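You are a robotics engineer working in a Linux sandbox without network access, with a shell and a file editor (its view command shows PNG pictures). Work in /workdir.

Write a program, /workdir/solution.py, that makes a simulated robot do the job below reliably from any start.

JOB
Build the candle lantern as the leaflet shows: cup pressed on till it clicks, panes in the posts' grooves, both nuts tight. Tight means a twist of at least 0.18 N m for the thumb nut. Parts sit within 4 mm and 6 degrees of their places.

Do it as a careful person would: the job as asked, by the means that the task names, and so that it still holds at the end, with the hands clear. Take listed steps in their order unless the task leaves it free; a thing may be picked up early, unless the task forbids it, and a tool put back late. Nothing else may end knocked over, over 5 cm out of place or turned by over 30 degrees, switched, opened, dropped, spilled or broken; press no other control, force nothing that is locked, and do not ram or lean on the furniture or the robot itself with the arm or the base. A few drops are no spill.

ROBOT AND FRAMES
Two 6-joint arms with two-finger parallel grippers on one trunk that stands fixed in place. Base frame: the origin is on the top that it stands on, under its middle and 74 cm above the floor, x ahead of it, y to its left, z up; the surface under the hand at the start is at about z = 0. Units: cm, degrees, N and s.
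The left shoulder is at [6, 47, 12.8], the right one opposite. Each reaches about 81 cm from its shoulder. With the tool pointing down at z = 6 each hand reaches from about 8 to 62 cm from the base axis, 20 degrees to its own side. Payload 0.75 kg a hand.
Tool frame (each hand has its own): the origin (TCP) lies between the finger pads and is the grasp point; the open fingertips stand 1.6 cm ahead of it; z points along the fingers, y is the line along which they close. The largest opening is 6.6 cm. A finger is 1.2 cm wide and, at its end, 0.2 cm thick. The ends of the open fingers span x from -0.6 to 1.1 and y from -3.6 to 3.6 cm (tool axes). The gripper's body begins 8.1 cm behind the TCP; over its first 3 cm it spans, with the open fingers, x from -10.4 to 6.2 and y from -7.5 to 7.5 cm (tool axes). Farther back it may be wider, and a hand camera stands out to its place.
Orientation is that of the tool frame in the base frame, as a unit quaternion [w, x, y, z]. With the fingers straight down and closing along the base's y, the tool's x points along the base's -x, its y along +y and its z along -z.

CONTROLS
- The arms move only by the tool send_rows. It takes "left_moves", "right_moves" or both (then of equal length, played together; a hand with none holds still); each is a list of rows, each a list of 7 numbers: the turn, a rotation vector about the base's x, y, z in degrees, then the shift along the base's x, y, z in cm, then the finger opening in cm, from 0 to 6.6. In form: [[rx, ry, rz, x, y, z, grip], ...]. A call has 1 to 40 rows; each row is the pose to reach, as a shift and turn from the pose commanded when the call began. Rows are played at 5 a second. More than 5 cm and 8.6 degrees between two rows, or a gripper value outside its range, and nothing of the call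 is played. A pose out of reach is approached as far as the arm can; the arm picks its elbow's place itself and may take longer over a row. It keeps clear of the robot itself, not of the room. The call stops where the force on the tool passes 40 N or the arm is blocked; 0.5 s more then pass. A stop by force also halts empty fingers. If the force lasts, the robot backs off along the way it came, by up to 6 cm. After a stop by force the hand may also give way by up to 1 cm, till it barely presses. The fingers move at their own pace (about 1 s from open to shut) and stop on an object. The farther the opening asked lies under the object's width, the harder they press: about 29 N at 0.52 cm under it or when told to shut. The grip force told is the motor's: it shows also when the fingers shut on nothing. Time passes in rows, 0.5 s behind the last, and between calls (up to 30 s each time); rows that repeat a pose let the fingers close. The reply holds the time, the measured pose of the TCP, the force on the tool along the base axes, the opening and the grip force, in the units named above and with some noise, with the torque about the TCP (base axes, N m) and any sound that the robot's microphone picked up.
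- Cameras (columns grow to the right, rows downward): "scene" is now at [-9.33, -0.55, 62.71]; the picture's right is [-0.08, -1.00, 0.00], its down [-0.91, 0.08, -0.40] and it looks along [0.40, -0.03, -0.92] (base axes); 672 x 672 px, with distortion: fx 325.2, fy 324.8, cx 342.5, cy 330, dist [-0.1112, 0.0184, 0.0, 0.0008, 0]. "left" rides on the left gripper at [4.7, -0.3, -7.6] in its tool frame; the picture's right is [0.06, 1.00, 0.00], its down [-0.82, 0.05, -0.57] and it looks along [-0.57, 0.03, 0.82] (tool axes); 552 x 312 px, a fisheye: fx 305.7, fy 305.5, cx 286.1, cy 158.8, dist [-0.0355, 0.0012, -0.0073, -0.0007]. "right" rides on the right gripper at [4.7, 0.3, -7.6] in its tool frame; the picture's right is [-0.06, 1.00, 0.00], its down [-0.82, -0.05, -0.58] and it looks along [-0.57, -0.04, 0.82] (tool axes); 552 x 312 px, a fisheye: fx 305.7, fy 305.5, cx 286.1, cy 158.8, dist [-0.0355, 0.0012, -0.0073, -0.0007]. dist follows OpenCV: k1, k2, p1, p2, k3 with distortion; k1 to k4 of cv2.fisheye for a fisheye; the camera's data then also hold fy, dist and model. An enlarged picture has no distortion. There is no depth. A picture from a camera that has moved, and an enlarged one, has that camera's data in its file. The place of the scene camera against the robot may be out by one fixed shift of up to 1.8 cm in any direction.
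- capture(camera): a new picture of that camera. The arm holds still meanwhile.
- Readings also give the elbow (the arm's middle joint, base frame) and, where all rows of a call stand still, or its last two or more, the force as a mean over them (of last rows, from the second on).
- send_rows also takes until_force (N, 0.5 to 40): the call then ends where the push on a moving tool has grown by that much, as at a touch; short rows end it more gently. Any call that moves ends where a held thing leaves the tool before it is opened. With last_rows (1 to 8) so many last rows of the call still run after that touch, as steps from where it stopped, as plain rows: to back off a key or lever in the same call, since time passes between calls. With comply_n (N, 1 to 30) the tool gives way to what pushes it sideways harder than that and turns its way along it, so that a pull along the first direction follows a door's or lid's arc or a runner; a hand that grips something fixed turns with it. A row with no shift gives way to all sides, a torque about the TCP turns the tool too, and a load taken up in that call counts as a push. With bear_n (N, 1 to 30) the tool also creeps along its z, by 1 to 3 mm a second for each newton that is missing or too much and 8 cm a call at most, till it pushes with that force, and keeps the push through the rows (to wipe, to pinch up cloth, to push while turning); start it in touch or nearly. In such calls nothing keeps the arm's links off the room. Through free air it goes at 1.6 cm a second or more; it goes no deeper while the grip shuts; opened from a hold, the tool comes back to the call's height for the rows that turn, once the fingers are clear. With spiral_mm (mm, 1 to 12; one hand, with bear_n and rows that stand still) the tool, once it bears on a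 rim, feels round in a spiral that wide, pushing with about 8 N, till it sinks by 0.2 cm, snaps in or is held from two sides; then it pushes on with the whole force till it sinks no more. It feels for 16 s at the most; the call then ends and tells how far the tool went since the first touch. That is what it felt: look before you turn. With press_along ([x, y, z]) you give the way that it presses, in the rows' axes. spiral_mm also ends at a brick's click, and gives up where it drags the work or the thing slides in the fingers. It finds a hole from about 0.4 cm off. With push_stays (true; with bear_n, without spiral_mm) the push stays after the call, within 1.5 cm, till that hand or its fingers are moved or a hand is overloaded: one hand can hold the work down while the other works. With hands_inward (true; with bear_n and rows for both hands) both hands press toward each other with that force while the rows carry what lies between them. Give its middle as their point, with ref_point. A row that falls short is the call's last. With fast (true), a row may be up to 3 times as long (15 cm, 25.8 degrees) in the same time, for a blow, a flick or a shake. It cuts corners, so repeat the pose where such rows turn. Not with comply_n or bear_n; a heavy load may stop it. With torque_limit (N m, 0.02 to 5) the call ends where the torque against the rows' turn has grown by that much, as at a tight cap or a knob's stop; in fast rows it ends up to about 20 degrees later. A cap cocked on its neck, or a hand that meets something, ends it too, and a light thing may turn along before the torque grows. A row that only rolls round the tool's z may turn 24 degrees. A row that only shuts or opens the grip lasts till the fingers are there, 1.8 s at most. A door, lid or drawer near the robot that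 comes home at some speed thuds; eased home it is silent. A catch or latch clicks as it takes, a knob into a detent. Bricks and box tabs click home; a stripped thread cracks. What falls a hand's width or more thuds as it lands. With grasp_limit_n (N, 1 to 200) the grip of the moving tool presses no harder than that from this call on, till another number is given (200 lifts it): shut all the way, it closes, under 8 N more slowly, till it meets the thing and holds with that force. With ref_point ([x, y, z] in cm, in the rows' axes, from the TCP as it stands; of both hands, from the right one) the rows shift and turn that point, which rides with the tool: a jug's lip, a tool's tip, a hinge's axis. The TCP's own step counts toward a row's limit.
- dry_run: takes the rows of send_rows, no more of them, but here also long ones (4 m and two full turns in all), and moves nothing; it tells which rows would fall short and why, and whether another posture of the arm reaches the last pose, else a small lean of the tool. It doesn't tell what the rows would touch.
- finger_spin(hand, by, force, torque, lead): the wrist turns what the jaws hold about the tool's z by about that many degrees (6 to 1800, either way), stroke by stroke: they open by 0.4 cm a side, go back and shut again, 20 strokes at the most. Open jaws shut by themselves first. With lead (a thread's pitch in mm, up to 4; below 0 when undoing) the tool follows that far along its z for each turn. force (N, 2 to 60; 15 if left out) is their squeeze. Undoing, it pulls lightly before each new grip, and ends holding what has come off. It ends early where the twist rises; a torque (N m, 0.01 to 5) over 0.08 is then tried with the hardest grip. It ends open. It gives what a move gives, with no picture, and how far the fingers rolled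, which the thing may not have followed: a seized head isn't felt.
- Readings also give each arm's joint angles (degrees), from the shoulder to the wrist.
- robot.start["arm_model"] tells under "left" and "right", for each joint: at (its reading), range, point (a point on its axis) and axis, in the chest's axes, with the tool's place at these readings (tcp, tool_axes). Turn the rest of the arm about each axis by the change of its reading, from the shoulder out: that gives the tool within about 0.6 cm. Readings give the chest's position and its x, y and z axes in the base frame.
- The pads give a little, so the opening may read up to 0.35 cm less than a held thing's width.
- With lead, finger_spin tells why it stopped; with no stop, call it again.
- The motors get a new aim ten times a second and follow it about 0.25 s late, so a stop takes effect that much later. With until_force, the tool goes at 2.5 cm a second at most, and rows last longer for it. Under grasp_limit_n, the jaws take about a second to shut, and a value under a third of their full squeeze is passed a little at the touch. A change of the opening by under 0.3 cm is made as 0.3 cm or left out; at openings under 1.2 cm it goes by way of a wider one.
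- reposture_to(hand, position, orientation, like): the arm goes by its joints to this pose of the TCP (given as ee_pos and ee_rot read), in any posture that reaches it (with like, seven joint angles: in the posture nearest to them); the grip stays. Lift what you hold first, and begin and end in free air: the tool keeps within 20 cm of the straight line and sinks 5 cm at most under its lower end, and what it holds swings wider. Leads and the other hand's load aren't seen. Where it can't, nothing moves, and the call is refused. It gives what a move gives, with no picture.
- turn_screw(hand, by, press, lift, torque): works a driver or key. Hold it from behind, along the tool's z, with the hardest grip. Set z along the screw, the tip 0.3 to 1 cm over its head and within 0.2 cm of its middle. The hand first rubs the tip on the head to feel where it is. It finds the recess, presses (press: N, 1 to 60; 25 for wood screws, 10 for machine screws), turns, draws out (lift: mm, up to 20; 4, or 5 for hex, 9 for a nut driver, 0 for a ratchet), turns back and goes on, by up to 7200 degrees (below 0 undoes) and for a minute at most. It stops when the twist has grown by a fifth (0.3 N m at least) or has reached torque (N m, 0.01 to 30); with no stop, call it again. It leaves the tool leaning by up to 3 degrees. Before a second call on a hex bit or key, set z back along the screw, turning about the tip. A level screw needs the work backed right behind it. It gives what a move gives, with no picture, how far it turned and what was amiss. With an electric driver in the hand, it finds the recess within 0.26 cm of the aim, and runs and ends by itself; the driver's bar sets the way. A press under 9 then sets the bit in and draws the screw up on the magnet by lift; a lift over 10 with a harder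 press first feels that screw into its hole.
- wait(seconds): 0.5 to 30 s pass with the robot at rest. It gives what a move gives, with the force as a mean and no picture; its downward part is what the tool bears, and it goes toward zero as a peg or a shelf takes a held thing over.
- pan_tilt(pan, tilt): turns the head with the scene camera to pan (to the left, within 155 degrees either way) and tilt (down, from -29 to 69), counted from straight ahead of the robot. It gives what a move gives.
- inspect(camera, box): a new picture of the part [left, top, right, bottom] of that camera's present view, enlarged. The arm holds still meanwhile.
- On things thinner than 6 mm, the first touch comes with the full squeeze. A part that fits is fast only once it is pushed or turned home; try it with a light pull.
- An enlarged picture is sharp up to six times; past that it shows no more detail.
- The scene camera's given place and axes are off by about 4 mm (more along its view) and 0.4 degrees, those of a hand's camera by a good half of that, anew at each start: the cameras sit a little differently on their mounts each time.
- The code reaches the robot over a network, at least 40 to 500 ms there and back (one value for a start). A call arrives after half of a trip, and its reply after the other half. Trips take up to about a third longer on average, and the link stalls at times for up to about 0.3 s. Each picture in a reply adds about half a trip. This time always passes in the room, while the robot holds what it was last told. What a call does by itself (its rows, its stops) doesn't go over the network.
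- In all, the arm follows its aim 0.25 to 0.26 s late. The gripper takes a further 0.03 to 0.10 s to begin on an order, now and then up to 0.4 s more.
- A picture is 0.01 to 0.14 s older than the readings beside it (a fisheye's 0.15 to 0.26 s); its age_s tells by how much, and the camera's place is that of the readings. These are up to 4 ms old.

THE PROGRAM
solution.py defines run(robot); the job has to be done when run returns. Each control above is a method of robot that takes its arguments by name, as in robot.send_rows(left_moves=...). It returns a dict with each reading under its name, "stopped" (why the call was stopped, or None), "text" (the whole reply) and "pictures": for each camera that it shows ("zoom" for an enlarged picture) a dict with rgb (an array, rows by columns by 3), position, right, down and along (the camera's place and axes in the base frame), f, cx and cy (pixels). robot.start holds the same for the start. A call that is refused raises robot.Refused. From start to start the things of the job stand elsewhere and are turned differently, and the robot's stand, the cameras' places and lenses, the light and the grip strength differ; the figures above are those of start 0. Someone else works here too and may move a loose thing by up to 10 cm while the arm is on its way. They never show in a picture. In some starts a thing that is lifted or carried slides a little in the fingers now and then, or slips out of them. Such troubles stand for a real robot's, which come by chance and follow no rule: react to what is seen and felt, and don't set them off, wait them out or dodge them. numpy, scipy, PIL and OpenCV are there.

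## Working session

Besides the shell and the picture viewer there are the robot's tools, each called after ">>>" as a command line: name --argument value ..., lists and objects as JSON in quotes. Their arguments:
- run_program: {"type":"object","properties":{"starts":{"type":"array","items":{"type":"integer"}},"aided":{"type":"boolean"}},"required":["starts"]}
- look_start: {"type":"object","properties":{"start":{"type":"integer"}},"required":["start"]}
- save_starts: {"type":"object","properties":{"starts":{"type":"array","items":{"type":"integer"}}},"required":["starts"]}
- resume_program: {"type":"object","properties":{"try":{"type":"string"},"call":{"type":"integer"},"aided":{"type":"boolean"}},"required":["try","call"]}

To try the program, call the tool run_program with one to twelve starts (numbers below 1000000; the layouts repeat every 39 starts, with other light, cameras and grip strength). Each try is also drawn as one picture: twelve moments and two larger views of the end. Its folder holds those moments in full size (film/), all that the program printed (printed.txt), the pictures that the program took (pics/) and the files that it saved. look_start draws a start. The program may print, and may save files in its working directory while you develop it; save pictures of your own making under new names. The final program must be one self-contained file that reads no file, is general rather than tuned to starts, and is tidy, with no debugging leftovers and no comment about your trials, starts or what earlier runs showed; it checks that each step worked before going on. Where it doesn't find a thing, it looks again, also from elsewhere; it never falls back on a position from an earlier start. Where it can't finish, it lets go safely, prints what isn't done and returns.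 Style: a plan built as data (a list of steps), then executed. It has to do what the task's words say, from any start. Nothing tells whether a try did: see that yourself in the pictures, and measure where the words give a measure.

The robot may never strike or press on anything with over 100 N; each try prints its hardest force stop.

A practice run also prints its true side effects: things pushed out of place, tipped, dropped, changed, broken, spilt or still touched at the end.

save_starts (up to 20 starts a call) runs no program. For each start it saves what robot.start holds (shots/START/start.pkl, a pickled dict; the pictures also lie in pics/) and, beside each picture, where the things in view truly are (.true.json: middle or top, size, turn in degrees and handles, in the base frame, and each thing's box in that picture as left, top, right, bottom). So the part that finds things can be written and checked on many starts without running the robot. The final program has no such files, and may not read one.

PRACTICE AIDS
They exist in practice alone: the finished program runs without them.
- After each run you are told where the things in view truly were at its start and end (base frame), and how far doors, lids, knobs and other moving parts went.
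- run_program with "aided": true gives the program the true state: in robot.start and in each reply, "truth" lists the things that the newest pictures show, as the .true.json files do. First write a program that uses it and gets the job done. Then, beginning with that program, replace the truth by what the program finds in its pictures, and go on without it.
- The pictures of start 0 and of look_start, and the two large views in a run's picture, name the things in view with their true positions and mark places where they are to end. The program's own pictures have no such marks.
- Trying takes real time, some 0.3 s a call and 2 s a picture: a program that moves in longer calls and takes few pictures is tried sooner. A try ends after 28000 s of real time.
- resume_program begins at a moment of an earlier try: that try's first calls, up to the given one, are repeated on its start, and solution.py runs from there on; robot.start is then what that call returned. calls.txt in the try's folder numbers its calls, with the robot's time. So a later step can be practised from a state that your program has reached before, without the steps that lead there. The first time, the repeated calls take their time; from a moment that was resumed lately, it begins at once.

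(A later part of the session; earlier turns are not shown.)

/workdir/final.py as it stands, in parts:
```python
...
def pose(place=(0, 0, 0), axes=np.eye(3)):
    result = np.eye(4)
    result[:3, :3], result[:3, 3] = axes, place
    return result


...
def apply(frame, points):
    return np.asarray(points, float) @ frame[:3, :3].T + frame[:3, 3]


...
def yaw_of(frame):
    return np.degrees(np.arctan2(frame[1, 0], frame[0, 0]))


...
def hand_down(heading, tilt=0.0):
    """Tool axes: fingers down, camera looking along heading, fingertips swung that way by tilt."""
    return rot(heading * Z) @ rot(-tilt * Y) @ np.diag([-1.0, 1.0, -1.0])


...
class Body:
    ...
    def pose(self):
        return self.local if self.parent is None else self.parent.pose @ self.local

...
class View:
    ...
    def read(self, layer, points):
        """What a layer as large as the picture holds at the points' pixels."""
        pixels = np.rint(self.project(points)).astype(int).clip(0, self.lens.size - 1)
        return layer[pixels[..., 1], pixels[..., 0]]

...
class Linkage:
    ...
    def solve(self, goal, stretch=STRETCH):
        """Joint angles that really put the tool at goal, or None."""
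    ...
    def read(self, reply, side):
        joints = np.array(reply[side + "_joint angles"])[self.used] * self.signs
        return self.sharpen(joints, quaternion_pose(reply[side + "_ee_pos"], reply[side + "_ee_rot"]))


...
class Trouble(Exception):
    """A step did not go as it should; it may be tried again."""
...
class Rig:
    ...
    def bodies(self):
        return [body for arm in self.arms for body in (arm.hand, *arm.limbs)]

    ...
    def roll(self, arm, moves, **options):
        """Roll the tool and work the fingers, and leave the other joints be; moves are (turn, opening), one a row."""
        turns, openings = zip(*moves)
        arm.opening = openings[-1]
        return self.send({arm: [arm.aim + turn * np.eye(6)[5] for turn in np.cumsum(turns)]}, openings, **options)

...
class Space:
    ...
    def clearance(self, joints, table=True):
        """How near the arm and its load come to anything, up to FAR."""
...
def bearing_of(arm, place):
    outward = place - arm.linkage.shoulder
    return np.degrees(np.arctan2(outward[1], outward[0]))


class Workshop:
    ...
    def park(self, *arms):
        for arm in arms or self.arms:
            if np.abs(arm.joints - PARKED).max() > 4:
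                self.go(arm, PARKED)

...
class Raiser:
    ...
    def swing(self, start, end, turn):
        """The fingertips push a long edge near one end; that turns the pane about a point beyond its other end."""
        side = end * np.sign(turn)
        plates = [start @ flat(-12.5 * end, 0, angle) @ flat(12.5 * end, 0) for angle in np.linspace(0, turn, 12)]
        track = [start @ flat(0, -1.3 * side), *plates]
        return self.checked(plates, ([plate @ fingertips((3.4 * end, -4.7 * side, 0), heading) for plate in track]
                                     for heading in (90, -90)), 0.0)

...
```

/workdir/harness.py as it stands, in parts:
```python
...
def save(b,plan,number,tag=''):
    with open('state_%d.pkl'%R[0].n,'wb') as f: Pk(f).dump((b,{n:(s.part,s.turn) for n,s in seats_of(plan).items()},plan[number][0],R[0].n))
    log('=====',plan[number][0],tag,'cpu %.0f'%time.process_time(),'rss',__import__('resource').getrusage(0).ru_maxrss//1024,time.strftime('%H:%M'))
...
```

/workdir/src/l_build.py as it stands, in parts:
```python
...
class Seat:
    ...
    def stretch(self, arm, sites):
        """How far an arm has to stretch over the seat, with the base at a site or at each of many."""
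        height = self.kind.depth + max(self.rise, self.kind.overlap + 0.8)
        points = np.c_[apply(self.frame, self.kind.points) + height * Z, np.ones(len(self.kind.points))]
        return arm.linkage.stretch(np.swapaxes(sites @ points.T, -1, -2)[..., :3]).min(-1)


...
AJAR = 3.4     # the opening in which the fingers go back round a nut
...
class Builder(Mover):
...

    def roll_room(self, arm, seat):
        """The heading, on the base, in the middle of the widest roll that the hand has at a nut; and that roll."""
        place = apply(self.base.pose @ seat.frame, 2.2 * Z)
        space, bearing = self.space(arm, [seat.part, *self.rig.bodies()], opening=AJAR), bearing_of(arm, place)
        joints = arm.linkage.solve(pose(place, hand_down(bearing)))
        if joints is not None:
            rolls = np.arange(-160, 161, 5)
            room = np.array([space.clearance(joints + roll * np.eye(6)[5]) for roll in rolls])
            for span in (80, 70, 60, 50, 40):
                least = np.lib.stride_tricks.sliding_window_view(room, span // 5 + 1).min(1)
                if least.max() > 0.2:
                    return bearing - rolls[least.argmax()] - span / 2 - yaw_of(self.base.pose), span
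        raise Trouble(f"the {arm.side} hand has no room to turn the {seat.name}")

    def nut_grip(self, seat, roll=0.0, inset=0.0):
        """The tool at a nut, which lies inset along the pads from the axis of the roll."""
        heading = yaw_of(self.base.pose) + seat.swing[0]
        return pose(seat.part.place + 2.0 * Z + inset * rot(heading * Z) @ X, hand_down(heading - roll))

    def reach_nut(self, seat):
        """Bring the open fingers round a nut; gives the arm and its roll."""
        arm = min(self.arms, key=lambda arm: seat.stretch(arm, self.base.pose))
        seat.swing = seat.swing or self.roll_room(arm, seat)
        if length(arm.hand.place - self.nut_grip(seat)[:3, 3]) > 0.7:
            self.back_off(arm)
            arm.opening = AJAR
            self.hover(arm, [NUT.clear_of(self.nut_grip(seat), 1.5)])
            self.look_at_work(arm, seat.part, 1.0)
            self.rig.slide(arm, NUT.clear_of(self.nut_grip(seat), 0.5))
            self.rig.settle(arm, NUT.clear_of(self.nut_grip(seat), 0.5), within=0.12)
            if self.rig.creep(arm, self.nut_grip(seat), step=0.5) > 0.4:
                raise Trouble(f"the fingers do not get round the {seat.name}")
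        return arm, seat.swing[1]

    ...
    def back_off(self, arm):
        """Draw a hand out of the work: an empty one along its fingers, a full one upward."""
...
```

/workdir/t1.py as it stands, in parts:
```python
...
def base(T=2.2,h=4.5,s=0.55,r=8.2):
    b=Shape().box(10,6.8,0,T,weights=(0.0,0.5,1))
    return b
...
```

```bash
cd /workdir && ls runs/083_start184/pics | tail -130 | head -130 | grep -v json | tr '\n' ' '; sed -n 740,830p runs/083_start184/calls.txt | tr '\n' ';'; echo; grep -n "def stretch" -B22 -A14 src/*.py | cut -d- -f3- | head -90
```

```text
725_right.png 730_right.png 737_right.png 738_zoom.png 740_right.png 741_zoom.png 746_right.png 747_zoom.png 751_right.png 752_zoom.png 761_right.png 762_zoom.png 766_zoom.png 768_right.png 770_right.png 777_right.png 778_zoom.png 780_right.png 781_zoom.png 783_right.png 784_zoom.png 800_right.png 801_zoom.png 803_right.png 806_right.png 815_right.png 816_zoom.png 818_right.png 819_zoom.png 821_right.png 822_zoom.png 837_right.png 838_zoom.png 841_left.png 842_zoom.png 857_left.png 858_zoom.png 869_left.png 870_zoom.png 877_left.png 878_zoom.png 889_scene.png 892_zoom.png 896_right.png 897_zoom.png 911_scene.png 914_zoom.png 918_right.png 919_zoom.png 932_scene.png 934_zoom.png 938_right.png 939_zoom.png 954_scene.png 956_zoom.png 960_right.png 961_zoom.png 971_scene.png 973_zoom.png 977_right.png 978_zoom.png 990_scene.png 992_zoom.png 996_right.png 997_zoom.png 740 1253.9 s send_rows;741 1255.7 s send_rows;742 1256.0 s capture;743 1256.3 s inspect;744 1265.0 s send_rows;745 1265.2 s capture;746 1267.4 s send_rows;747 1269.0 s send_rows;748 1269.3 s capture;749 1271.1 s send_rows;750 1272.7 s send_rows;751 1274.2 s send_rows;752 1275.8 s send_rows;753 1277.4 s send_rows;754 1279.6 s send_rows;755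 1286.3 s send_rows;756 1287.8 s send_rows;757 1288.1 s capture;758 1288.5 s inspect;759 1291.0 s send_rows;760 1291.2 s capture;761 1291.6 s inspect;762 1294.9 s send_rows;763 1295.1 s capture;764 1295.5 s inspect;765 1298.3 s send_rows;766 1299.8 s send_rows;767 1301.4 s send_rows;768 1303.0 s send_rows;769 1304.5 s send_rows;770 1306.1 s send_rows;771 1307.7 s send_rows;772 1309.2 s send_rows;773 1310.8 s send_rows;774 1312.4 s send_rows;775 1313.9 s send_rows;776 1315.5 s send_rows;777 1317.7 s send_rows;778 1317.9 s capture;779 1318.3 s inspect;780 1324.9 s send_rows;781 1330.7 s send_rows;782 1331.0 s capture;783 1331.3 s inspect;784 1334.3 s send_rows;785 1335.8 s send_rows;786 1337.4 s send_rows;787 1339.0 s send_rows;788 1340.6 s send_rows;789 1343.8 s send_rows;790 1345.3 s send_rows;791 1346.9 s send_rows;792 1348.4 s send_rows;793 1350.0 s send_rows;794 1351.6 s send_rows;795 1360.9 s send_rows;796 1369.9 s send_rows;797 1370.2 s capture;798 1370.5 s inspect;799 1373.3 s send_rows;800 1374.9 s send_rows;801 1376.4 s send_rows;802 1378.0 s send_rows;803 1379.6 s send_rows;804 1381.2 s send_rows;805 1382.8 s send_rows;806 1384.3 s send_rows;807 1393.3 s send_rows;808 1402.5 s send_rows;809 1402.7 s capture;810 1403.1 s inspect;811 1406.0 s send_rows;812 1407.6 s send_rows;813 1409.1 s send_rows;814 1410.7 s send_rows;815 1419.8 s send_rows;816 1429.2 s send_rows;817 1429.5 s capture;818 1429.9 s inspect;819 1432.7 s send_rows;820 1434.2 s send_rows;821 1435.8 s send_rows;822 1437.4 s send_rows;823 1445.3 s send_rows;824 1447.5 s send_rows;825 1449.6 s send_rows;826 1451.2 s send_rows;827 1457.4 s send_rows;828 1457.7 s capture;829 1459.7 s send_rows;830 1461.3 s send_rows;
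        second = slope + np.degrees(np.arccos((fore**2 + span**2 - upper**2) / (2 * fore * span)))
        rest = (rot(waist * Z) @ rot(second * Y)).T @ goal[:3, :3]
        wrist_angles = np.degrees([np.arctan2(rest[1, 2], rest[0, 2]), np.arccos(np.clip(rest[2, 2], -1, 1)),
                                   np.arctan2(rest[2, 1], -rest[2, 0])])
        return np.r_[waist, first, second - first, wrist_angles]

    def allowed(self, joints, spare=4.0):
        return (joints is not None and np.all(joints > self.limits[:, 0] + spare)
                and np.all(joints < self.limits[:, 1] - spare) and abs(joints[3]) < 110 and joints[4] > 12)

    def solve(self, goal, stretch=STRETCH):
        """Joint angles that really put the tool at goal, or None."""
        joints = self.joints_told(goal)
        for _ in range(3):
            if joints is None:
                return None
            told = goal @ inv(self.real(joints)) @ self.told(joints)
            joints = self.joints_told(told)
        if joints is None or self.joints_told(told, stretch) is None:
            return None
        return joints if self.allowed(joints) else None

src/e_kin.py:131:    def stretch(self, points):
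        """How far the wrist is from the shoulder when the fingers point straight down at points near the middle."""
        key = self.errors.tobytes()
        if key != self.middle[0]:
            joints = np.array([-75 * np.sign(self.shoulder[1]), 45, 30, 0, 105, 0])
            real = self.real(joints)
            self.middle = key, self.chain(joints)[1][3] - real[:3, 3] + (real[:3, 2] + Z) * self.lengths[2]
        return length(points + self.middle[1] - self.shoulder)

    def span(self, joints):
        return length(self.chain(joints)[1][3] - self.shoulder)

    def sharpen(self, joints, reported):
        """Joint angles near the given ones that agree with a reported pose."""
        scale = np.r_[[1 / 0.007] * 3, [1 / 0.04] * 3]



# ---------------------------------------------------------------- building

class Seat:
    """A part's place on the base or in a rack, and the heights over it at which the part has to find its way in."""

    def __init__(self, name, kind, frame, entries, guides=(), thread=0.0, rack=None):
        self.name, self.kind, self.frame, self.entries, self.rack = name, kind, frame, entries, rack
        self.thread = thread  # how far over the seat a thread may stop the part
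        self.guides = guides  # other seats, each with a point of its part that leads into this one
        self.part, self.turn = None, np.eye(4)
        self.swing = None     # of a nut: the hand's heading on the base, and the roll that it has room for
        self.rise = entries[0] + 1.0

src/l_build.py:16:    def stretch(self, arm, sites):
        """How far an arm has to stretch over the seat, with the base at a site or at each of many."""
        height = self.kind.depth + max(self.rise, self.kind.overlap + 0.8)
        points = np.c_[apply(self.frame, self.kind.points) + height * Z, np.ones(len(self.kind.points))]
        return arm.linkage.stretch(np.swapaxes(sites @ points.T, -1, -2)[..., :3]).min(-1)


ORDER = (CUP, CANDLE, CORNER_POST, GLASS, TOP_FRAME, HOOD, STRAP, NUT)
PROBES = 0.09 * np.array([(0, 0, 0), (0, 0, 0), (0, 1, 0), (0, -1, 0), (1, 0, 0), (-1, 0, 0), (1, 1, 0), (-1, -1, 0)])
TIGHT = 0.23   # the twist, in N m and with the wrist's friction, that a tight nut resists
FIRM = 0.28    # the twist that a nut is given, if the fingers do not slip first
THREAD = 0.65  # how far over the strap a nut meets its thread
SHORT = 0.09   # and how far over it a nut waits for the other
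AJAR = 3.4     # the opening in which the fingers go back round a nut
```

```bash
cd /workdir && sed -n 1,300p src/l_build.py
```

```text
# ---------------------------------------------------------------- building

class Seat:
    """A part's place on the base or in a rack, and the heights over it at which the part has to find its way in."""

    def __init__(self, name, kind, frame, entries, guides=(), thread=0.0, rack=None):
        self.name, self.kind, self.frame, self.entries, self.rack = name, kind, frame, entries, rack
        self.thread = thread  # how far over the seat a thread may stop the part
        self.guides = guides  # other seats, each with a point of its part that leads into this one
        self.part, self.turn = None, np.eye(4)
        self.swing = None     # of a nut: the hand's heading on the base, and the roll that it has room for
        self.rise = entries[0] + 1.0

    def stretch(self, arm, sites):
        """How far an arm has to stretch over the seat, with the base at a site or at each of many."""
        height = self.kind.depth + max(self.rise, self.kind.overlap + 0.8)
        points = np.c_[apply(self.frame, self.kind.points) + height * Z, np.ones(len(self.kind.points))]
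        return arm.linkage.stretch(np.swapaxes(sites @ points.T, -1, -2)[..., :3]).min(-1)


ORDER = (CUP, CANDLE, CORNER_POST, GLASS, TOP_FRAME, HOOD, STRAP, NUT)
PROBES = 0.09 * np.array([(0, 0, 0), (0, 0, 0), (0, 1, 0), (0, -1, 0), (1, 0, 0), (-1, 0, 0), (1, 1, 0), (-1, -1, 0)])
TIGHT = 0.23   # the twist, in N m and with the wrist's friction, that a tight nut resists
FIRM = 0.28    # the twist that a nut is given, if the fingers do not slip first
THREAD = 0.65  # how far over the strap a nut meets its thread
SHORT = 0.09   # and how far over it a nut waits for the other
AJAR = 3.4     # the opening in which the fingers go back round a nut


def movable(thing):
    return isinstance(thing, Part) and thing.kind in SMALL and thing.parent is None


class Builder(Mover):

    def __init__(self, robot):
        super().__init__(robot)
        self.filled, self.stopped_over = [], False
        self.under_way = None, None, None  # the arm, the seat and the part

    def spare(self, kind):
        """The known parts of a kind that are not built in yet."""
        return [part for part in self.parts(kind) if all(seat.part is not part for seat in self.filled)]

    def lift_for(self, part):
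        if part.parent is self.base:
            clear = {CUP: 0, CANDLE: 6.5, CORNER_POST: 5.0, GLASS: 18.0, HOOD: 0}.get(part.kind, ROD_TOP + 1.0)
            return max(2.5, clear - part.place[2])
        return super().lift_for(part)

    # ------------------------------------------------------------ a site for the base

    def arms_for(self, seat, site=None):
        """The arms that reach a seat at a site and, for a part that cannot stand on the table, also its rack."""
        racked = [part for part in self.spare(seat.kind) if part.parent in self.parts(POST_RACK, PANE_RACK)]
        return [arm for arm in self.arms if (site is None or seat.stretch(arm, site) < Linkage.STRETCH)
                and all(arm.linkage.stretch(part.place + 12 * Z) < 62 for part in racked)]

    def site_costs(self, sites, seats):
        """For each site: how hard the arms must stretch, and how many parts would have to change hands."""
        costs = np.zeros(len(sites))
        for seat in seats:
            parts, options = self.spare(seat.kind), [np.full(len(sites), np.inf)]
            for arm in self.arms_for(seat):
                stretch = seat.stretch(arm, sites)
                strain = np.where((stretch > 35) & (stretch < 58.7), 0.4 * (stretch - 57.5).clip(0), np.inf)
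                handed = parts and all(arm.linkage.stretch(part.place + 6 * Z) > 58 for part in parts)
                options.append(strain + bool(handed) * (3.0 if seat.kind is TOP_FRAME else 1.2))
            costs += np.min(options, 0)
        return costs

    def reaches(self, site, seats):
        """Whether the hands have room at all these seats with the base at a site."""
        start, self.base.pose = self.base.pose, site
        loose = [part for part in self.parts() if part.kind in SMALL and part.parent is None]
        try:
            for seat in seats:
                tools = [site @ seat.frame @ flat(0, 0, turn) @ grip for grip in seat.kind.grips(0)
                         for turn in ([0] if len(seat.kind.holds) > 4 else np.arange(0, 360, seat.kind.period))]
                spaces = [self.space(arm, loose + self.rig.bodies(), opening=seat.kind.opening)
                          for arm in self.arms_for(seat, site)]
                if not any(self.grip_cost(space, seat.kind, tool, seat.rise) < np.inf for space in spaces for tool in tools):
                    return False
            return True
        finally:
            self.base.pose = start

    def sites(self, seats):
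        """Sites from which the seats can be filled, those that make the least work first."""
        others = [thing for thing in self.things if thing not in self.rig.bodies() and not thing.rides_on(self.base)]
        grid = np.mgrid[16:42:1.5, -24:24:1.0, 15:180:15].reshape(3, -1).T
        costs = self.site_costs(np.array([flat(*site) for site in grid]), seats)
        costs += (length(grid[:, :2] - self.base.place[:2]) / 100 + (19 - grid[:, 0]).clip(0) / 10
                  + np.abs(wrap(grid[:, 2] - yaw_of(self.base.pose), 180)) / 400)
        for k, thing in product(np.flatnonzero(costs < np.inf), others):
            room = gap(BASE.shape, flat(*grid[k]), thing.shape, thing.pose) if costs[k] < np.inf else FAR
            costs[k] += (FAR - room) / 20 if room > (1.4 if movable(thing) else 2.5) else 1.0 if movable(thing) else np.inf
        taken = []
        for k in np.argsort(costs)[:np.sum(costs < np.inf)]:
            if all(length((grid[k] - other) * [1, 1, 0.1]) > 2.5 for other in taken):
                taken.append(grid[k])
                yield flat(*grid[k])

    def best_carry(self, site, loose):
        """The carry to a site that needs the fewest of the loose parts cleared away: its cost, itself and those."""
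        best = np.inf, None, None
        hemmed = [part for part in loose if length(part.place - site[:3, 3]) < 26
                  and not any(self.takes(arm, part, part.pose, site) for arm in self.arms)
                  and any(self.takes(arm, part, part.pose, flat(99, 0)) for arm in self.arms)]
        for carry in Carry.options(self, site):
            blocking = list(dict.fromkeys(carry.in_the_way() + hemmed))
            cost = len(blocking) + carry.lift / 5
            if cost < best[0] and set(blocking) <= set(loose) and carry.find_holds(blocking):
                best = cost, carry, blocking
        return best

    def choose_carry(self, sites, seats):
        """Of the first few sites that the base can be carried to, the best: cost, carry and what is in its way."""
        carries, loose = [], [part for part in self.parts() if movable(part) and self.gets_at(part)]
        for count, site in enumerate(sites):
            cost, carry, blocking = self.best_carry(site, loose) if self.reaches(site, seats) else (np.inf, None, None)
            if carry:
                carries.append((cost + self.site_costs(site[None], seats)[0] + count / 20, carry, blocking))
            if len(carries) == 4 or count == 24:
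                break
        return min(carries, key=lambda item: item[0], default=(np.inf, None, None))

    def place_base(self, seats):
        """Bring the base to where the hands can fill these seats from straight above, or to a stop on the way."""
        cost, carry, blocking = self.choose_carry(self.sites(seats), seats)
        stops = sorted((flat(*stop) for stop in product((20, 24, 28, 32), (-4, 1, 6, 11), (60, 90, 120))),
                       key=lambda stop: length(offset(stop, flat(25, 3, 80)) * [1, 1, 0, 0, 0, 0.2]))
        if cost > 5 and not self.stopped_over:
            self.stopped_over = True
            cost, carry, blocking = min((cost, carry, blocking), self.choose_carry(stops, []), key=lambda item: item[0])
        if not carry:
            raise Trouble("the base cannot be brought within reach")
        log('CARRY', round(cost, 1), carry.site[:2, 3], yaw_of(carry.site).round(), round(carry.turn), carry.lift, list(carry.holds.values()), [b.name for b in blocking])
        for part in sorted(blocking, key=lambda part: -part.kind.height):
            wanted = [arm for seat in seats if seat.kind is part.kind for arm in self.arms_for(seat, carry.site)]
            nearest = min(wanted or [self.glazier()], key=lambda arm: length(part.place - arm.linkage.shoulder))
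            self.shift(part, nearest, carry.poses)
        self.park()
        self.carry_base(carry)
        self.audit()

    def make_room(self):
        """Move the tall parts that the posts would keep the hands from."""
        posts = Body("posts", rack_shape(SOCKET + 1.1, SOCKET + 1.1, BOARD + POST + TENON), self.base.pose)
        for part in filter(movable, self.parts(STRAP, HOOD)):
            if not part.fallen() and not self.gets_at(part, [posts]) and self.gets_at(part):
                self.shift(part, self.glazier())

    # ------------------------------------------------------------ putting a part in

    def pose_of(self, seat):
        """A seat's pose in the room, shifted and turned along with the parts that lead into it."""
        frame = seat.frame
        if seat.guides and all(guide.part for guide, _ in seat.guides):
            drawn = np.array([apply(guide.frame @ guide.turn, point) for guide, point in seat.guides])
            found = np.array([apply(guide.part.local, point) for guide, point in seat.guides])
            turn = np.degrees(np.cross(unit(drawn[1] - drawn[0]), unit(found[1] - found[0]))[2])
            frame = moved(frame, np.r_[(found - drawn).mean(0)[:2], 0, 0, 0, turn])
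        return (seat.rack or self.base).pose @ frame @ seat.turn

    def shaky(self, parts):
        """Parts of the lantern or in a rack, as loose as they sit there."""
        play = {CORNER_POST: (0.03, 1.5), TOP_FRAME: (0.04, 0.2), HOOD: (0.05, 0.5), STRAP: (0.06, 0.4), NUT: (0.03, 0)}
        leaning = [Loose(part, 0.02, (1.5, 0.1, 0.1), axes=part.pose[:3, :3])
                   for part in parts if part.parent is self.pane_rack]
        return leaning + [Loose(part, (shift, shift, 0.02), (0.1, 0.1, turn))
                          for part in parts if part.kind in play for shift, turn in [play[part.kind]]]

    def work_views(self, arm, part, holder):
        deck = self.deck if self.deck.parent is holder else holder
        return [self.sight.view(arm), self.sight.view(None, outline_points([part, deck]))]

    def look_at_work(self, arm, part, slack, views=None, rack=None):
        """Fit a part, held or put in, and the lantern or a rack to pictures from the hand and from the head."""
        holder = rack or self.base
        others = [other for other in self.family(holder) if other is not part]
        views = views or self.work_views(arm, part, holder)
        for _ in range(2):
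            loose = [self.in_hand(arm, slack) if part is arm.held else Loose(part, 0.15 * slack, 1.5 * slack),
                     on_table(holder, 0.15 * slack, 0.5 * slack), *self.shaky(others)]
            if self.sight.measure(arm, views, [part, *others], loose, least=0.4, rest=0.4):
                return
            self.sight.measure(None, views, others, [on_table(holder, 0.8, 3)])
        raise Trouble(f"the {part.name} or the {holder.name} is not where it should be")

    def hardest(self, seats):
        """Of the seats that are still empty, the one that is hardest to reach."""
        return max((seat for seat in seats if seat.part is None), key=lambda seat: min(
            [seat.stretch(arm, self.base.pose) for arm in self.arms_for(seat)] or [0]))

    def take(self, way, seat):
        seat.turn = inv(self.base.pose @ seat.frame) @ way.goal
        self.under_way = way.arm, seat, way.part
        self.pick(way)

    def fetch(self, seats, stage):
        """Get a part for one of the seats into a hand that reaches that seat.

        Where no hand has a way, the base is stood elsewhere for the rest of the stage, or the part is brought nearer.
        """
        kind = seats[0].kind
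        self.search(*LARGE)
        self.tidy_up(kind)
        self.search(*LARGE, *[kind] * (not self.spare(kind)))
        self.stopped_over = False
        for _ in range(5):
            seat, parts = self.hardest(seats), self.spare(kind)
            parts = [part for part in parts if part.parent is self.base] or parts
            if not parts or self.missing(BASE):
                raise Trouble(f"no {kind.name if self.base in self.things else 'base'} is to be seen")
            way = cheapest(self.way(part, self.base.pose @ seat.frame, seat.rise) for part in parts)
            if way:
                log('WAY', seat.name, way.arm.side, round(way.cost, 1))
                return self.take(way, seat)
            rest = [seat for seat in stage if seat.part is None]
            if not self.reaches(self.base.pose, rest) and self.deck.parent is not self.base:
                self.place_base(rest)
            elif self.arms_for(seat, self.base.pose) and parts[0].parent is None:
                self.shift(*min(product(parts, self.arms_for(seat, self.base.pose)),
                                key=lambda pair: pair[1].linkage.stretch(pair[0].place)))
        raise Trouble(f"there is no way to bring the {kind.name} to its seat")

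    def swung(self, arm, seat):
        """How far any corner of the held part has moved in the fingers since it was last seen."""
        part, loose = arm.held, self.in_hand(arm, 2.5)
        fit = Fit(self.work_views(arm, part, seat.rack or self.base), [part], [loose], self.sight.screens()).search()
        way = length(apply(part.local, part.shape.cloud) - apply(loose.first, part.shape.cloud)).max()
        log('swung', round(way, 2), round(fit.quality(), 2), offset(part.local, loose.first))
        loose.undo()
        return way if fit.quality() > 0.4 else np.inf

    def insert(self, arm, seat):
        """Lower the held part through the seat's entries, feeling for them, until it rests."""
        rig, part = self.rig, arm.held

        def tool(height, shift=np.zeros(3)):
            return self.pose_of(seat) @ pose(shift + height * Z) @ inv(part.local)

        for _ in range(3):
            self.bring(arm, self.pose_of(seat) @ pose(seat.rise * Z))
            reached = all(arm.linkage.solve(tool(height), Linkage.STRETCH + 0.4) is not None for height in (0, seat.rise))
            if reached and self.sunk(part) < 0.55 * part.kind.overlap:
                break
            self.grip_anew(arm)
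        self.hover(arm, [tool(seat.rise + more) for more in (0.8, 0)])
        self.look_at_work(arm, part, 1.0, rack=seat.rack)
        rig.slide(arm, tool(seat.entries[0] + 0.7), 0.5)
        for entry in seat.entries:
            for probe in PROBES:
                if rig.creep(arm, tool(entry + 0.5), part.local[:3, 3], 0.4) > 0.6:
                    raise Trouble(f"the {part.name} meets something on its way in")
                self.look_at_work(arm, part, 0.4, rack=seat.rack)
                left = rig.creep(arm, tool(entry - 0.45, probe), part.local[:3, 3])
                if 0.15 <= left < 0.9 and part.kind is TOP_FRAME:
                    rig.rub(arm, tool(entry), 0.22, 3.0)
                    left = rig.creep(arm, tool(entry - 0.45), part.local[:3, 3])
                log('entry', entry, left, offset(part.pose, self.pose_of(seat)))
                if left < 0.15:
                    break
                rig.slide(arm, tool(entry + 1.0), 0.5)
            else:
                raise Trouble(f"the {part.name} does not go in")
        if part.kind in (GLASS, STRAP) and self.swung(arm, seat) > 0.45:
            raise Trouble(f"a corner of the {part.name} has caught")
        rig.creep(arm, tool(min(0.5 + seat.thread, entry - 0.4)), part.local[:3, 3], 0.8, 12)
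        left = rig.creep(arm, tool(-0.6), part.local[:3, 3], 0.2)
        log('seated', left - 0.6, offset(part.pose, self.pose_of(seat)))

    def click_home(self, arm):
        """Press the held part down, harder and harder, till it clicks."""
        rig, joints = self.rig, arm.joints
        for force in (8, 13, 18, 22, 26, 29, 31):
            if "snap" in rig.heard or rig.push(arm, joints, force):
                break
            log('press', force, arm.force, arm.hand.place - arm.linkage.real(joints)[:3, 3], arm.joints - joints)
        rig.ease(arm)
        if "snap" not in rig.heard:
            raise Trouble(f"the {arm.held.name} does not click")

    def install(self, seats, stage):
        """Fill one of these seats; stage are all the seats that are filled with the base at one site."""
        arm, seat, part = self.under_way
        if all(seat.part for seat in seats):
            return
        if part not in self.parts() or part.parent not in (self.base, arm.hand):
            self.under_way = None, None, None
            self.fetch(seats, stage)
        elif not arm.held and not self.sits(seat, part):
            way = self.way(part, self.base.pose @ seat.frame, seat.rise)
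            if not way:
                raise Trouble(f"there is no way to take the {part.name} out again")
            self.take(way, seat)
        arm, seat, part = self.under_way
```

```bash
cd /workdir && sed -n 527,640p src/l_build.py; cat mont.py | head -30; cat harness.py
```

```text
            return self.shift(part, self.glazier())
        way = cheapest(self.way(part, slot) for slot in Righter(self, part, self.left).goals(None, 0))
        if not way:
            raise Trouble(f"there is no way to take the {part.name} out")
        self.pick(way)
        self.put_back(way.arm)

    def tidy_up(self, kind):
        """Find what has been dropped or knocked over, and right it; take off what belongs on after a kind of part."""
        for part in self.missing():
            if part.lost and part.kind.holds:
                self.hunt(part)
        for later in ORDER[:ORDER.index(kind):-1]:
            for part in self.parts(later):
                if part.parent is self.base:
                    self.take_off(part)
        for part in sorted(filter(Part.fallen, self.parts()), key=lambda part: -apply(part.pose, part.shape.bounds[0])[2]):
            self.stand_up(part)

    def regroup(self, afresh):
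        """Draw the hands back and look round; a held part is put back to start afresh, or if it has no seat to go to."""
        for arm in self.arms:
            self.back_off(arm)
        self.park(*[arm for arm in self.arms if not arm.held])
        for part in self.missing():
            if part.home:
                self.look_below(part)
        if self.sight.table is not None:
            self.look_round()
        for arm in self.arms:
            if arm.held and (afresh or arm.held not in self.under_way):
                self.put_back(arm)

    def locate(self, seat, part, overview):
        """Look from close by for a part in or over its seat; gives whether it is there."""
        first, seated = part.local, inv(self.base.pose) @ self.pose_of(seat)
        for roll in (0, 70, -70):
            arm, view = self.peer(apply(part.pose, part.shape.bounds[0]), roll)
            places = [first, *[seated @ pose(height * Z) for height in (0, *seat.entries)]]
            for shift, turn, least in ((0.15, 1.5, self.sight.GOOD), (0.9, 6, 0.55)):
                self.sight.likeliest([view, overview], [part], places, lambda: anyhow(part, shift, turn))
                if self.sight.measure(arm, [view, overview], [part], [anyhow(part, 0.2, 2)], least):
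                    return True
                part.local = first
        return False

    def audit(self):
        """Take the hands away, if they are empty, and see that the parts on the base are still where they were put."""
        parts, (_, last_seat, last) = self.family(self.base), self.under_way
        if self.base not in self.things or len(parts) == 1 or any(arm.held for arm in self.arms):
            return
        for arm in self.arms:
            self.back_off(arm)
        self.park()
        view, loose = self.sight.view(None, outline_points(parts)), [on_table(self.base, 0.3, 1), *self.shaky(parts)]
        fit = Fit([view], parts, loose, self.sight.screens()).search()
        log('AUDIT', *['%s %.2f/%d' % (part.name, fit.quality(part), fit.seen[part]) for part in parts])
        for item in loose:
            item.undo()
        doubted = [seat for seat in self.filled if fit.seen[seat.part] > 25 and fit.quality(seat.part) < 0.35]
        for seat, part in [(seat, seat.part) for seat in doubted] + [(last_seat, last)] * (last in parts):
            if not self.locate(seat, part, view):
                self.doubt(part)
        gone = [seat for seat in doubted if seat.part not in self.parts() or not self.sits(seat, seat.part)]
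        for seat in gone:
            self.vacate(seat)
            self.under_way = None, None, None
        self.park()
        if gone:
            raise Setback("out of its seat: " + ", ".join(seat.name for seat in gone))

    def give_up(self):
        """Put what is held back where it was taken from, and take the hands away."""
        self.regroup(True)
        self.park()
import sys,pickle,cv2,numpy as np
def mont(ims,cols,out,w=None):
    H=max(i.shape[0] for i in ims); W=max(i.shape[1] for i in ims)
    rows=(len(ims)+cols-1)//cols
    M=np.zeros((rows*H,cols*W,3),np.uint8)
    for j,i in enumerate(ims): M[j//cols*H:j//cols*H+i.shape[0],j%cols*W:j%cols*W+i.shape[1]]=i
    if w: M=cv2.resize(M,None,fx=w/M.shape[1],fy=w/M.shape[1],interpolation=cv2.INTER_AREA)
    cv2.imwrite(out,M[...,::-1])
if __name__=='__main__':
    L=[l for l in pickle.load(open(sys.argv[1]+'/log.pkl','rb')) if l[5] is not None]
    if len(sys.argv)==2:
        for i,l in enumerate(L): print(i,l[0],l[1],l[5]['rgb'].shape,l[5]['f'],end=' | ')
    else:
        mont([L[i][5]['rgb'] for i in map(int,sys.argv[3:])],int(sys.argv[2]),'pics/m.png')
"""dev only: logging, checkpoints, truth"""
from dev import *
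import dev,os,traceback
LOG=open('log.txt','w') if not os.getcwd().rstrip('/').endswith('workdir') else sys.stdout
LIMIT=[2000,6]; TROUBLES=[]
class Abort(BaseException): pass
class Counted:
    def __init__(s,robot,n=0): s.__dict__.update(r=robot,n=n,truth=None,last=None,t=0,pic=None)
    def __getattr__(s,k):
        a=getattr(s.r,k)
        if k in('start','Refused'): return a
        def f(**kw):
            if s.n>=LIMIT[0] or (len(TROUBLES)>=LIMIT[1] and len(set(TROUBLES[-LIMIT[1]:]))==1): log('ABORT'); raise Abort()
            s.__dict__['n']+=1; r=a(**kw); s.__dict__['last']=r
            if r.get('truth'):
                s.__dict__['truth']=r['truth']
                if k in('capture','inspect'): print(json.dumps([s.n,[(t['name'],t['centre'],t['yaw'],t['tilt'],t['foot_top_z']) for t in r['truth']]]),file=open('truth.txt','a'))
            if 't' in r: s.__dict__['t']=r['t']
            if 'left_grip_width' in r: print(s.n,r['t'],k,len(kw.get('left_moves') or kw.get('right_moves') or []),*[x for a in('left','right') if a+'_moves' in kw for x in(a[0],r[a+'_ee_pos'],r[a+'_grip_width'],r[a+'_grip_force'],r[a+'_ft_force'],r[a+'_moment'],kw[a+'_moves'][-1][-1])],int(time.time()),file=open('raw.txt','a'))
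            if r.get('stopped'): log('STOPPED',r['stopped'])
            extra=[l for l in r['text'].split('\n') if not l.startswith(('stops so far','t:','left_','right_','chest','head pan','left joints allow','right joints allow','taken','truth'))] if k not in('capture','inspect') else []
            if extra: log('EXTRA',extra,[k for k in r if not k.startswith(('left_','right_','chest','head')) and k not in('t','text','pictures','stopped','truth')])
            return r
        return f
R=[None]; LAST={}
def log(*a):
    print('[%d %.0fs]'%((R[0].n,R[0].t) if R[0] else (0,0)),*a,file=LOG,flush=True)
dev.log=log
def fmt(T): return '(%.2f %.2f %.2f y%.1f l%.1f)'%(*T[:3,3],yaw_of(T),lean_of(T))
_measure=Sight.measure
def measure(self,arm,views,bodies,loose,*a,**k):
    t=time.process_time(); h0=arm.hand.pose if arm else None; fits=[]
    _undo=Loose.undo; shots=[]
    def draw():
        if not shots: shots.append([overlay(v,bodies,self.screens()) for v in views])
    def undo(s): draw(); _undo(s)
    _q=Fit.quality
    def q(s,*b): fits[:]=[s]; return _q(s,*b)
    Loose.undo=undo; Fit.quality=q
    try: f=_measure(self,arm,views,bodies,loose,*a,**k)
    finally: Loose.undo=_undo; Fit.quality=_q
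    draw(); os.makedirs('ov',exist_ok=True); mont(shots[0],len(views),'ov/%04d.jpg'%R[0].n)
    log('look',arm.side[0] if arm else '-','OK' if f else 'FAIL',' '.join('%s %.2f/%d'%(b.name[:6],fits[0].quality(b),fits[0].seen[b]) for b in bodies[:4]),'| hand',offset(arm.hand.pose,h0) if arm else '',
        *['| %s %s'%(l.body.name,offset(l.frame(),(l.first if l.body.parent is None else l.body.parent.pose@l.first)@l.pivot)) for l in loose[:2]],'%.1fs'%(time.process_time()-t))
    return f
Sight.measure=measure
def wrap_robot(robot,n=0): R[0]=Counted(robot,n); return R[0]
KINDS={k.name:k for k in list(globals().values()) if isinstance(k,Kind)}
class Pk(pickle.Pickler):
    def persistent_id(s,o):
        if isinstance(o,Kind): return ('kind',o.name)
        if isinstance(o,Counted): return ('robot','')
        if isinstance(o,Shape):
            for k in KINDS.values():
                if k.shape is o: return ('shape',k.name)
        if isinstance(o,Seat): return ('seat',o.name)
def seats_of(plan):
    out={}
    for step in plan:
        for a in step[2:]:
            for s in a if isinstance(a,list) else [a]:
                if isinstance(s,Seat): out[s.name]=s
    return out
def save(b,plan,number,tag=''):
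    with open('state_%d.pkl'%R[0].n,'wb') as f: Pk(f).dump((b,{n:(s.part,s.turn) for n,s in seats_of(plan).items()},plan[number][0],R[0].n))
    log('=====',plan[number][0],tag,'cpu %.0f'%time.process_time(),'rss',__import__('resource').getrusage(0).ru_maxrss//1024,time.strftime('%H:%M'))
def load(robot,path):
    plan=make_plan(); seats=seats_of(plan); c=wrap_robot(robot) if robot else None
    class Up(pickle.Unpickler):
        def persistent_load(s,p): return {'kind':lambda:KINDS[p[1]],'shape':lambda:KINDS[p[1]].shape,'robot':lambda:c,'seat':lambda:seats[p[1]]}[p[0]]()
    b,st,name,n=Up(open('/workdir/runs/'+path,'rb')).load()
    for k,(part,turn) in st.items(): seats[k].part,seats[k].turn=part,turn
    if robot:
        c.__dict__['n']=n
        for a in b.arms:
            if a.side+'_ee_pos' in robot.start: assert np.abs(a.linkage.read(robot.start,a.side)-a.joints).max()<1,'wrong call'
    if os.path.exists('/workdir/upgrade.py'): exec(open('/workdir/upgrade.py').read(),{**globals(),'b':b,'plan':plan})
    return b,plan,[s[0] for s in plan].index(name)
def show_truth(*names):
    for t in R[0].truth or []:
        if any(n in t['name'] for n in names): log('   truth',t['name'],t['centre'],t['yaw'],t['tilt'],t['foot_top_z'])
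_nudge=Rig.nudge
VERBOSE=[0]
def nudge(self,arm,goal,point,shift):
    b=apply(arm.hand.pose,point); _nudge(self,arm,goal,point,shift); a=apply(arm.hand.pose,point)
    if VERBOSE[0]: log('   nudge',shift,'gone',a-b,'miss',apply(goal,point)-a,offset(goal,arm.hand.pose)[3:],'F',arm.force)
Rig.nudge=nudge
def _print(*a): log('PRINT',*a); print(*a); TROUBLES.append(str(a))
dev.print=_print
def main(robot,path=None,until=None,strict=False,at=None):
    if path:
        b,plan,first=load(robot,path)
        if at: first=[s[0] for s in plan].index(at)
    else: b,plan,first=Builder(wrap_robot(robot)),make_plan(),0
    number,setbacks=first,0
    while number<len(plan):
        step=plan[number]
        save(b,plan,number)
        LAST.update(seats=seats_of(plan),plan=plan)
        if until and step[0].startswith(until): LAST['until']=1; return b
        if step[0]=='press the cup on' and not setbacks:
            for p in b.parts(): log('   map',p.name,fmt(p.pose))
        try: ok=carry_out(b,step,*([1] if strict else []))
        except Setback as e:
            _print('SETBACK',e); setbacks+=1; ok=setbacks<5
            if ok: number=[s[1] for s in plan].index(Builder.install); continue
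        except Abort: print('aborted:',step[0]); return b
        except Exception: log(traceback.format_exc()); raise
        if not ok:
            if not strict: carry_out(b,("let go",Builder.give_up),1)
            print('not done:',step[0]); return b
        number+=1
    log('BUILT'); print('built in %.0f s'%R[0].t); return b
NAMES={'lantern base':BASE,'beeswax candle':CANDLE,'corner post':CORNER_POST,'glass pane':GLASS,'top frame':TOP_FRAME,'copper hood':HOOD,'strap handle':STRAP,'candle cup':CUP,'thumb nut':NUT}
```

```bash
cd /workdir && python3 - <<'EOF'
from PIL import Image
import glob
names=['857_left','869_left','877_left','878_zoom','892_zoom','896_right','897_zoom','870_zoom']
ims=[Image.open(f'runs/083_start184/pics/{n}.png').convert('RGB') for n in names]
W=Image.new('RGB',(1600,800))
for k,im in enumerate(ims):
    im.thumbnail((400,400)); W.paste(im,((k%4)*400,(k//4)*400))
W.save('o.jpg',quality=88)
EOF
```

```text
(no output)
```

View /workdir/o.jpg

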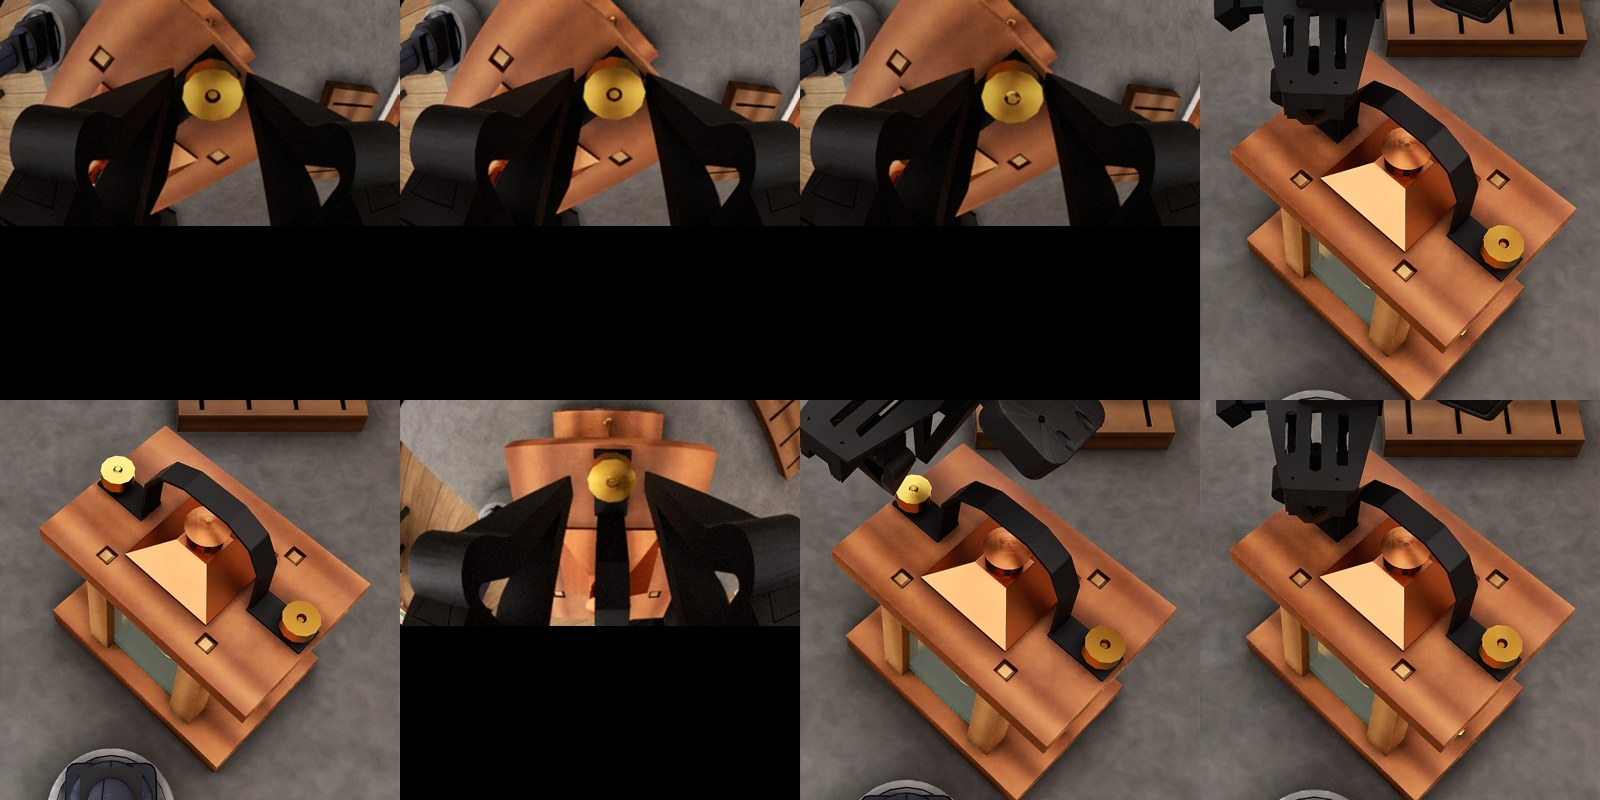

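```bash
cd /workdir && python3 - <<'EOF'
p='src/l_build.py'
s=open(p).read()
def rep(a,b):
    global s
    assert s.count(a)==1,(s.count(a),a)
    s=s.replace(a,b)
old=s[s.index("    def roll_room(self, arm, seat):"):s.index("    def nut_grip(")]
rep(old,'''    def roll_room(self, seat):
        """The nearer of the hands that have room to turn a nut, with the widest roll that it has there."""
        place = apply(self.base.pose @ seat.frame, 2.2 * Z)
        for arm in sorted(self.arms, key=lambda arm: seat.stretch(arm, self.base.pose)):
            space, bearing = self.space(arm, [seat.part, *self.rig.bodies()], opening=AJAR), bearing_of(arm, place)
            joints = arm.linkage.solve(pose(place, hand_down(bearing)))
            if joints is None:
                continue
            rolls = np.arange(-160, 161, 5)
            room = np.array([space.clearance(joints + roll * np.eye(6)[5]) for roll in rolls])
            for span in (80, 70, 60, 50, 40):
                least = np.lib.stride_tricks.sliding_window_view(room, span // 5 + 1).min(1)
                if least.max() > 0.2:
                    return Swing(arm, bearing - rolls[least.argmax()] - span / 2 - yaw_of(self.base.pose), span)
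        raise Trouble(f"no hand has room to turn the {seat.name}")

''')
rep("heading = yaw_of(self.base.pose) + seat.swing[0]","heading = yaw_of(self.base.pose) + seat.swing.heading")
rep('''        arm = min(self.arms, key=lambda arm: seat.stretch(arm, self.base.pose))
        seat.swing = seat.swing or self.roll_room(arm, seat)
''','''        seat.swing = seat.swing or self.roll_room(seat)
        arm = seat.swing.arm
''')
s=s.replace("seat.swing[1]","seat.swing.span")
rep("        self.swing = None     # of a nut: the hand's heading on the base, and the roll that it has room for\n","        self.swing = None     # how a nut in it is turned\n")
rep('''class Seat:
''','''class Swing(NamedTuple):
    """The arm that turns a nut, its hand's heading on the base in the middle of a stroke, and the stroke's roll."""

    arm: Arm
    heading: float
    span: int


class Seat:
''')
rep('''        for arm in self.arms:
            self.back_off(arm)
        self.park(*[arm for arm in self.arms if not arm.held])
''','''        for seat in self.filled:
            seat.swing = None
        for arm in self.arms:
            self.back_off(arm)
        self.park(*[arm for arm in self.arms if not arm.held])
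''')
open(p,'w').write(s)
EOF
cat head.txt; head -30 dev.py; grep -n "namedtuple\|NamedTuple\|dataclass" src/*.py; grep -n "swing" src/*.py upgrade.py sol_dev.py; cat sol_dev.py; cat upgrade.py
```

```text
"""Builds the candle lantern: cup, candle, posts, panes, top frame, hood, strap and nuts, in the leaflet's order.

The shapes of the parts are fitted to the edges in the pictures. That tells where the parts are, how a held part
lies in the fingers, and how far the soft arms truly are from their readings. The plan is at the end of the file.
"""

import glob,pickle,json,sys,time
for f in sorted(glob.glob('/workdir/src/*.py')): exec(compile(open(f).read(),f,'exec'))
np.set_printoptions(precision=2,suppress=True,linewidth=180)
from mont import mont
def pics(run): return [l for l in pickle.load(open(run+'/log.pkl','rb')) if l[5] is not None]
def overlay(view,bodies,screens=(),k=1,crop=None,gamma=0.8):
    im=cv2.resize((255*(view.rgb/255)**gamma).astype(np.uint8),None,fx=k,fy=k,interpolation=cv2.INTER_CUBIC)
    allp=[]
    for b in bodies:
        t=Trace(view,b,[*bodies,*screens],4.0)
        if len(t.points)==0: continue
        t.locate(); gap,clear=t.match(3,1); allp.append(t.pixels)
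        for p,g,c in zip(t.pixels,gap,clear):
            q=np.rint((p+0.5)*k-0.5).astype(int)
            im[max(q[1],0):q[1]+1+(k>1),max(q[0],0):q[0]+1+(k>1)]=(0,255,0) if abs(g)<1 and c>0.4 else (255,0,255)
    if crop and allp:
        a=np.vstack(allp); c=((a.min(0)+a.max(0))/2*k).astype(int); c=c.clip(crop//2,np.maximum(np.array(im.shape[1::-1])-crop//2,crop//2))
        im=im[max(c[1]-crop//2,0):c[1]+crop//2,max(c[0]-crop//2,0):c[0]+crop//2]
    return im
def filepic(base):
    p=json.load(open(base+'.json')); p['rgb']=cv2.imread(base+'.png')[...,::-1].copy(); return p
def rectify(view,frame,hx,hy,s=40):
    gx,gy=np.meshgrid(np.arange(-hx,hx,1/s),np.arange(hy,-hy,-1/s))
    px=view.project(apply(frame,np.stack([gx,gy,0*gx],-1))).astype(np.float32)
    return cv2.remap(view.rgb,px,None,cv2.INTER_CUBIC)
def pic_of(run,n):
    calls=[int(l.split()[0]) for l in open('/workdir/runs/%s/calls.txt'%run) if l.split()[-1] in('capture','inspect')]
    files=sorted((f for f in glob.glob('/workdir/runs/%s/pics/*.json'%run) if '.true' not in f),key=lambda f:int(f.split('/')[-1].split('_')[0]))
    return files[len(files)-len(calls)+calls.index(n)][:-5]

src/l_build.py:5:class Swing(NamedTuple):
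src/k_move.py:150:        for swing in [angle * side * axis for angle in (9, 18) for axis in (Y, X * 0.7) for side in (1, -1)]:
src/k_move.py:153:            places = [pivot @ pose(axes=rot(swing)) @ inv(pivot) @ best @ pose(drop * down) for drop in (0, 1.2, -1.2)]
src/l_build.py:21:        self.swing = None     # how a nut in it is turned
src/l_build.py:352:        heading = yaw_of(self.base.pose) + seat.swing.heading
src/l_build.py:357:        seat.swing = seat.swing or self.roll_room(seat)
src/l_build.py:358:        arm = seat.swing.arm
src/l_build.py:368:        return arm, seat.swing.span
src/l_build.py:372:        tool, arm.opening = self.nut_grip(seat, -sense * seat.swing.span / 2, inset), AJAR
src/l_build.py:398:            log('screw', seat.name, round(self.gap_under(seat), 2), seat.swing.span)
src/l_build.py:409:            log('unscrew', seat.name, round(self.gap_under(seat), 2), seat.swing.span)
src/l_build.py:410:            beyond += 6 * seat.swing.span * (self.gap_under(seat) > THREAD - 0.28)
src/l_build.py:559:            seat.swing = None
src/l_flat.py:96:    def swing(self, start, end, turn):
src/l_flat.py:135:            options = [self.swing(plate, end, turn) for end in (1, -1)
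sol_dev.py:6:    nuts=[s for s in H.LAST['seats'].values() if s.swing]
import sys; sys.path.insert(0,'/workdir')
def run(robot):
    import harness as H
    H.cv2.setNumThreads(1); H.LIMIT[:]=1750,5
    b=H.main(robot,until='check the lantern')
    nuts=[s for s in H.LAST['seats'].values() if s.swing]
    if len(nuts)==2 and H.LAST.get('until'):
        for seat in nuts:
            arm,span=b.reach_nut(seat); b.wind_up(arm,seat,0.25); H.log('VERIFY',H.np.array(b.twist(arm,span,0.2)[0]))
        print('finished',H.carry_out(b,H.LAST['plan'][-1],2))
b.deck,b.base,b.post_rack,b.pane_rack=b.kit[:4]
if not b.under_way or len(b.under_way)==2: b.under_way=None,None,None

for a in b.arms:
    if not hasattr(a,'failed'): a.failed=[]

if b.sight.table is not None and b.sight.table.ndim==3: b.sight.table=ConvexHull(b.sight.table[:,0]).equations
for p in b.kit:
    if not hasattr(p,'rack'):
        p.rack={CORNER_POST:b.post_rack,GLASS:b.pane_rack}.get(p.kind); p.lost=bool(p.home and p.parent is None); p.askew=p.lost
if not hasattr(b,'filled'):
    b.filled=[s for p in b.seated for s in seats_of(plan).values() if s.part is p]
```

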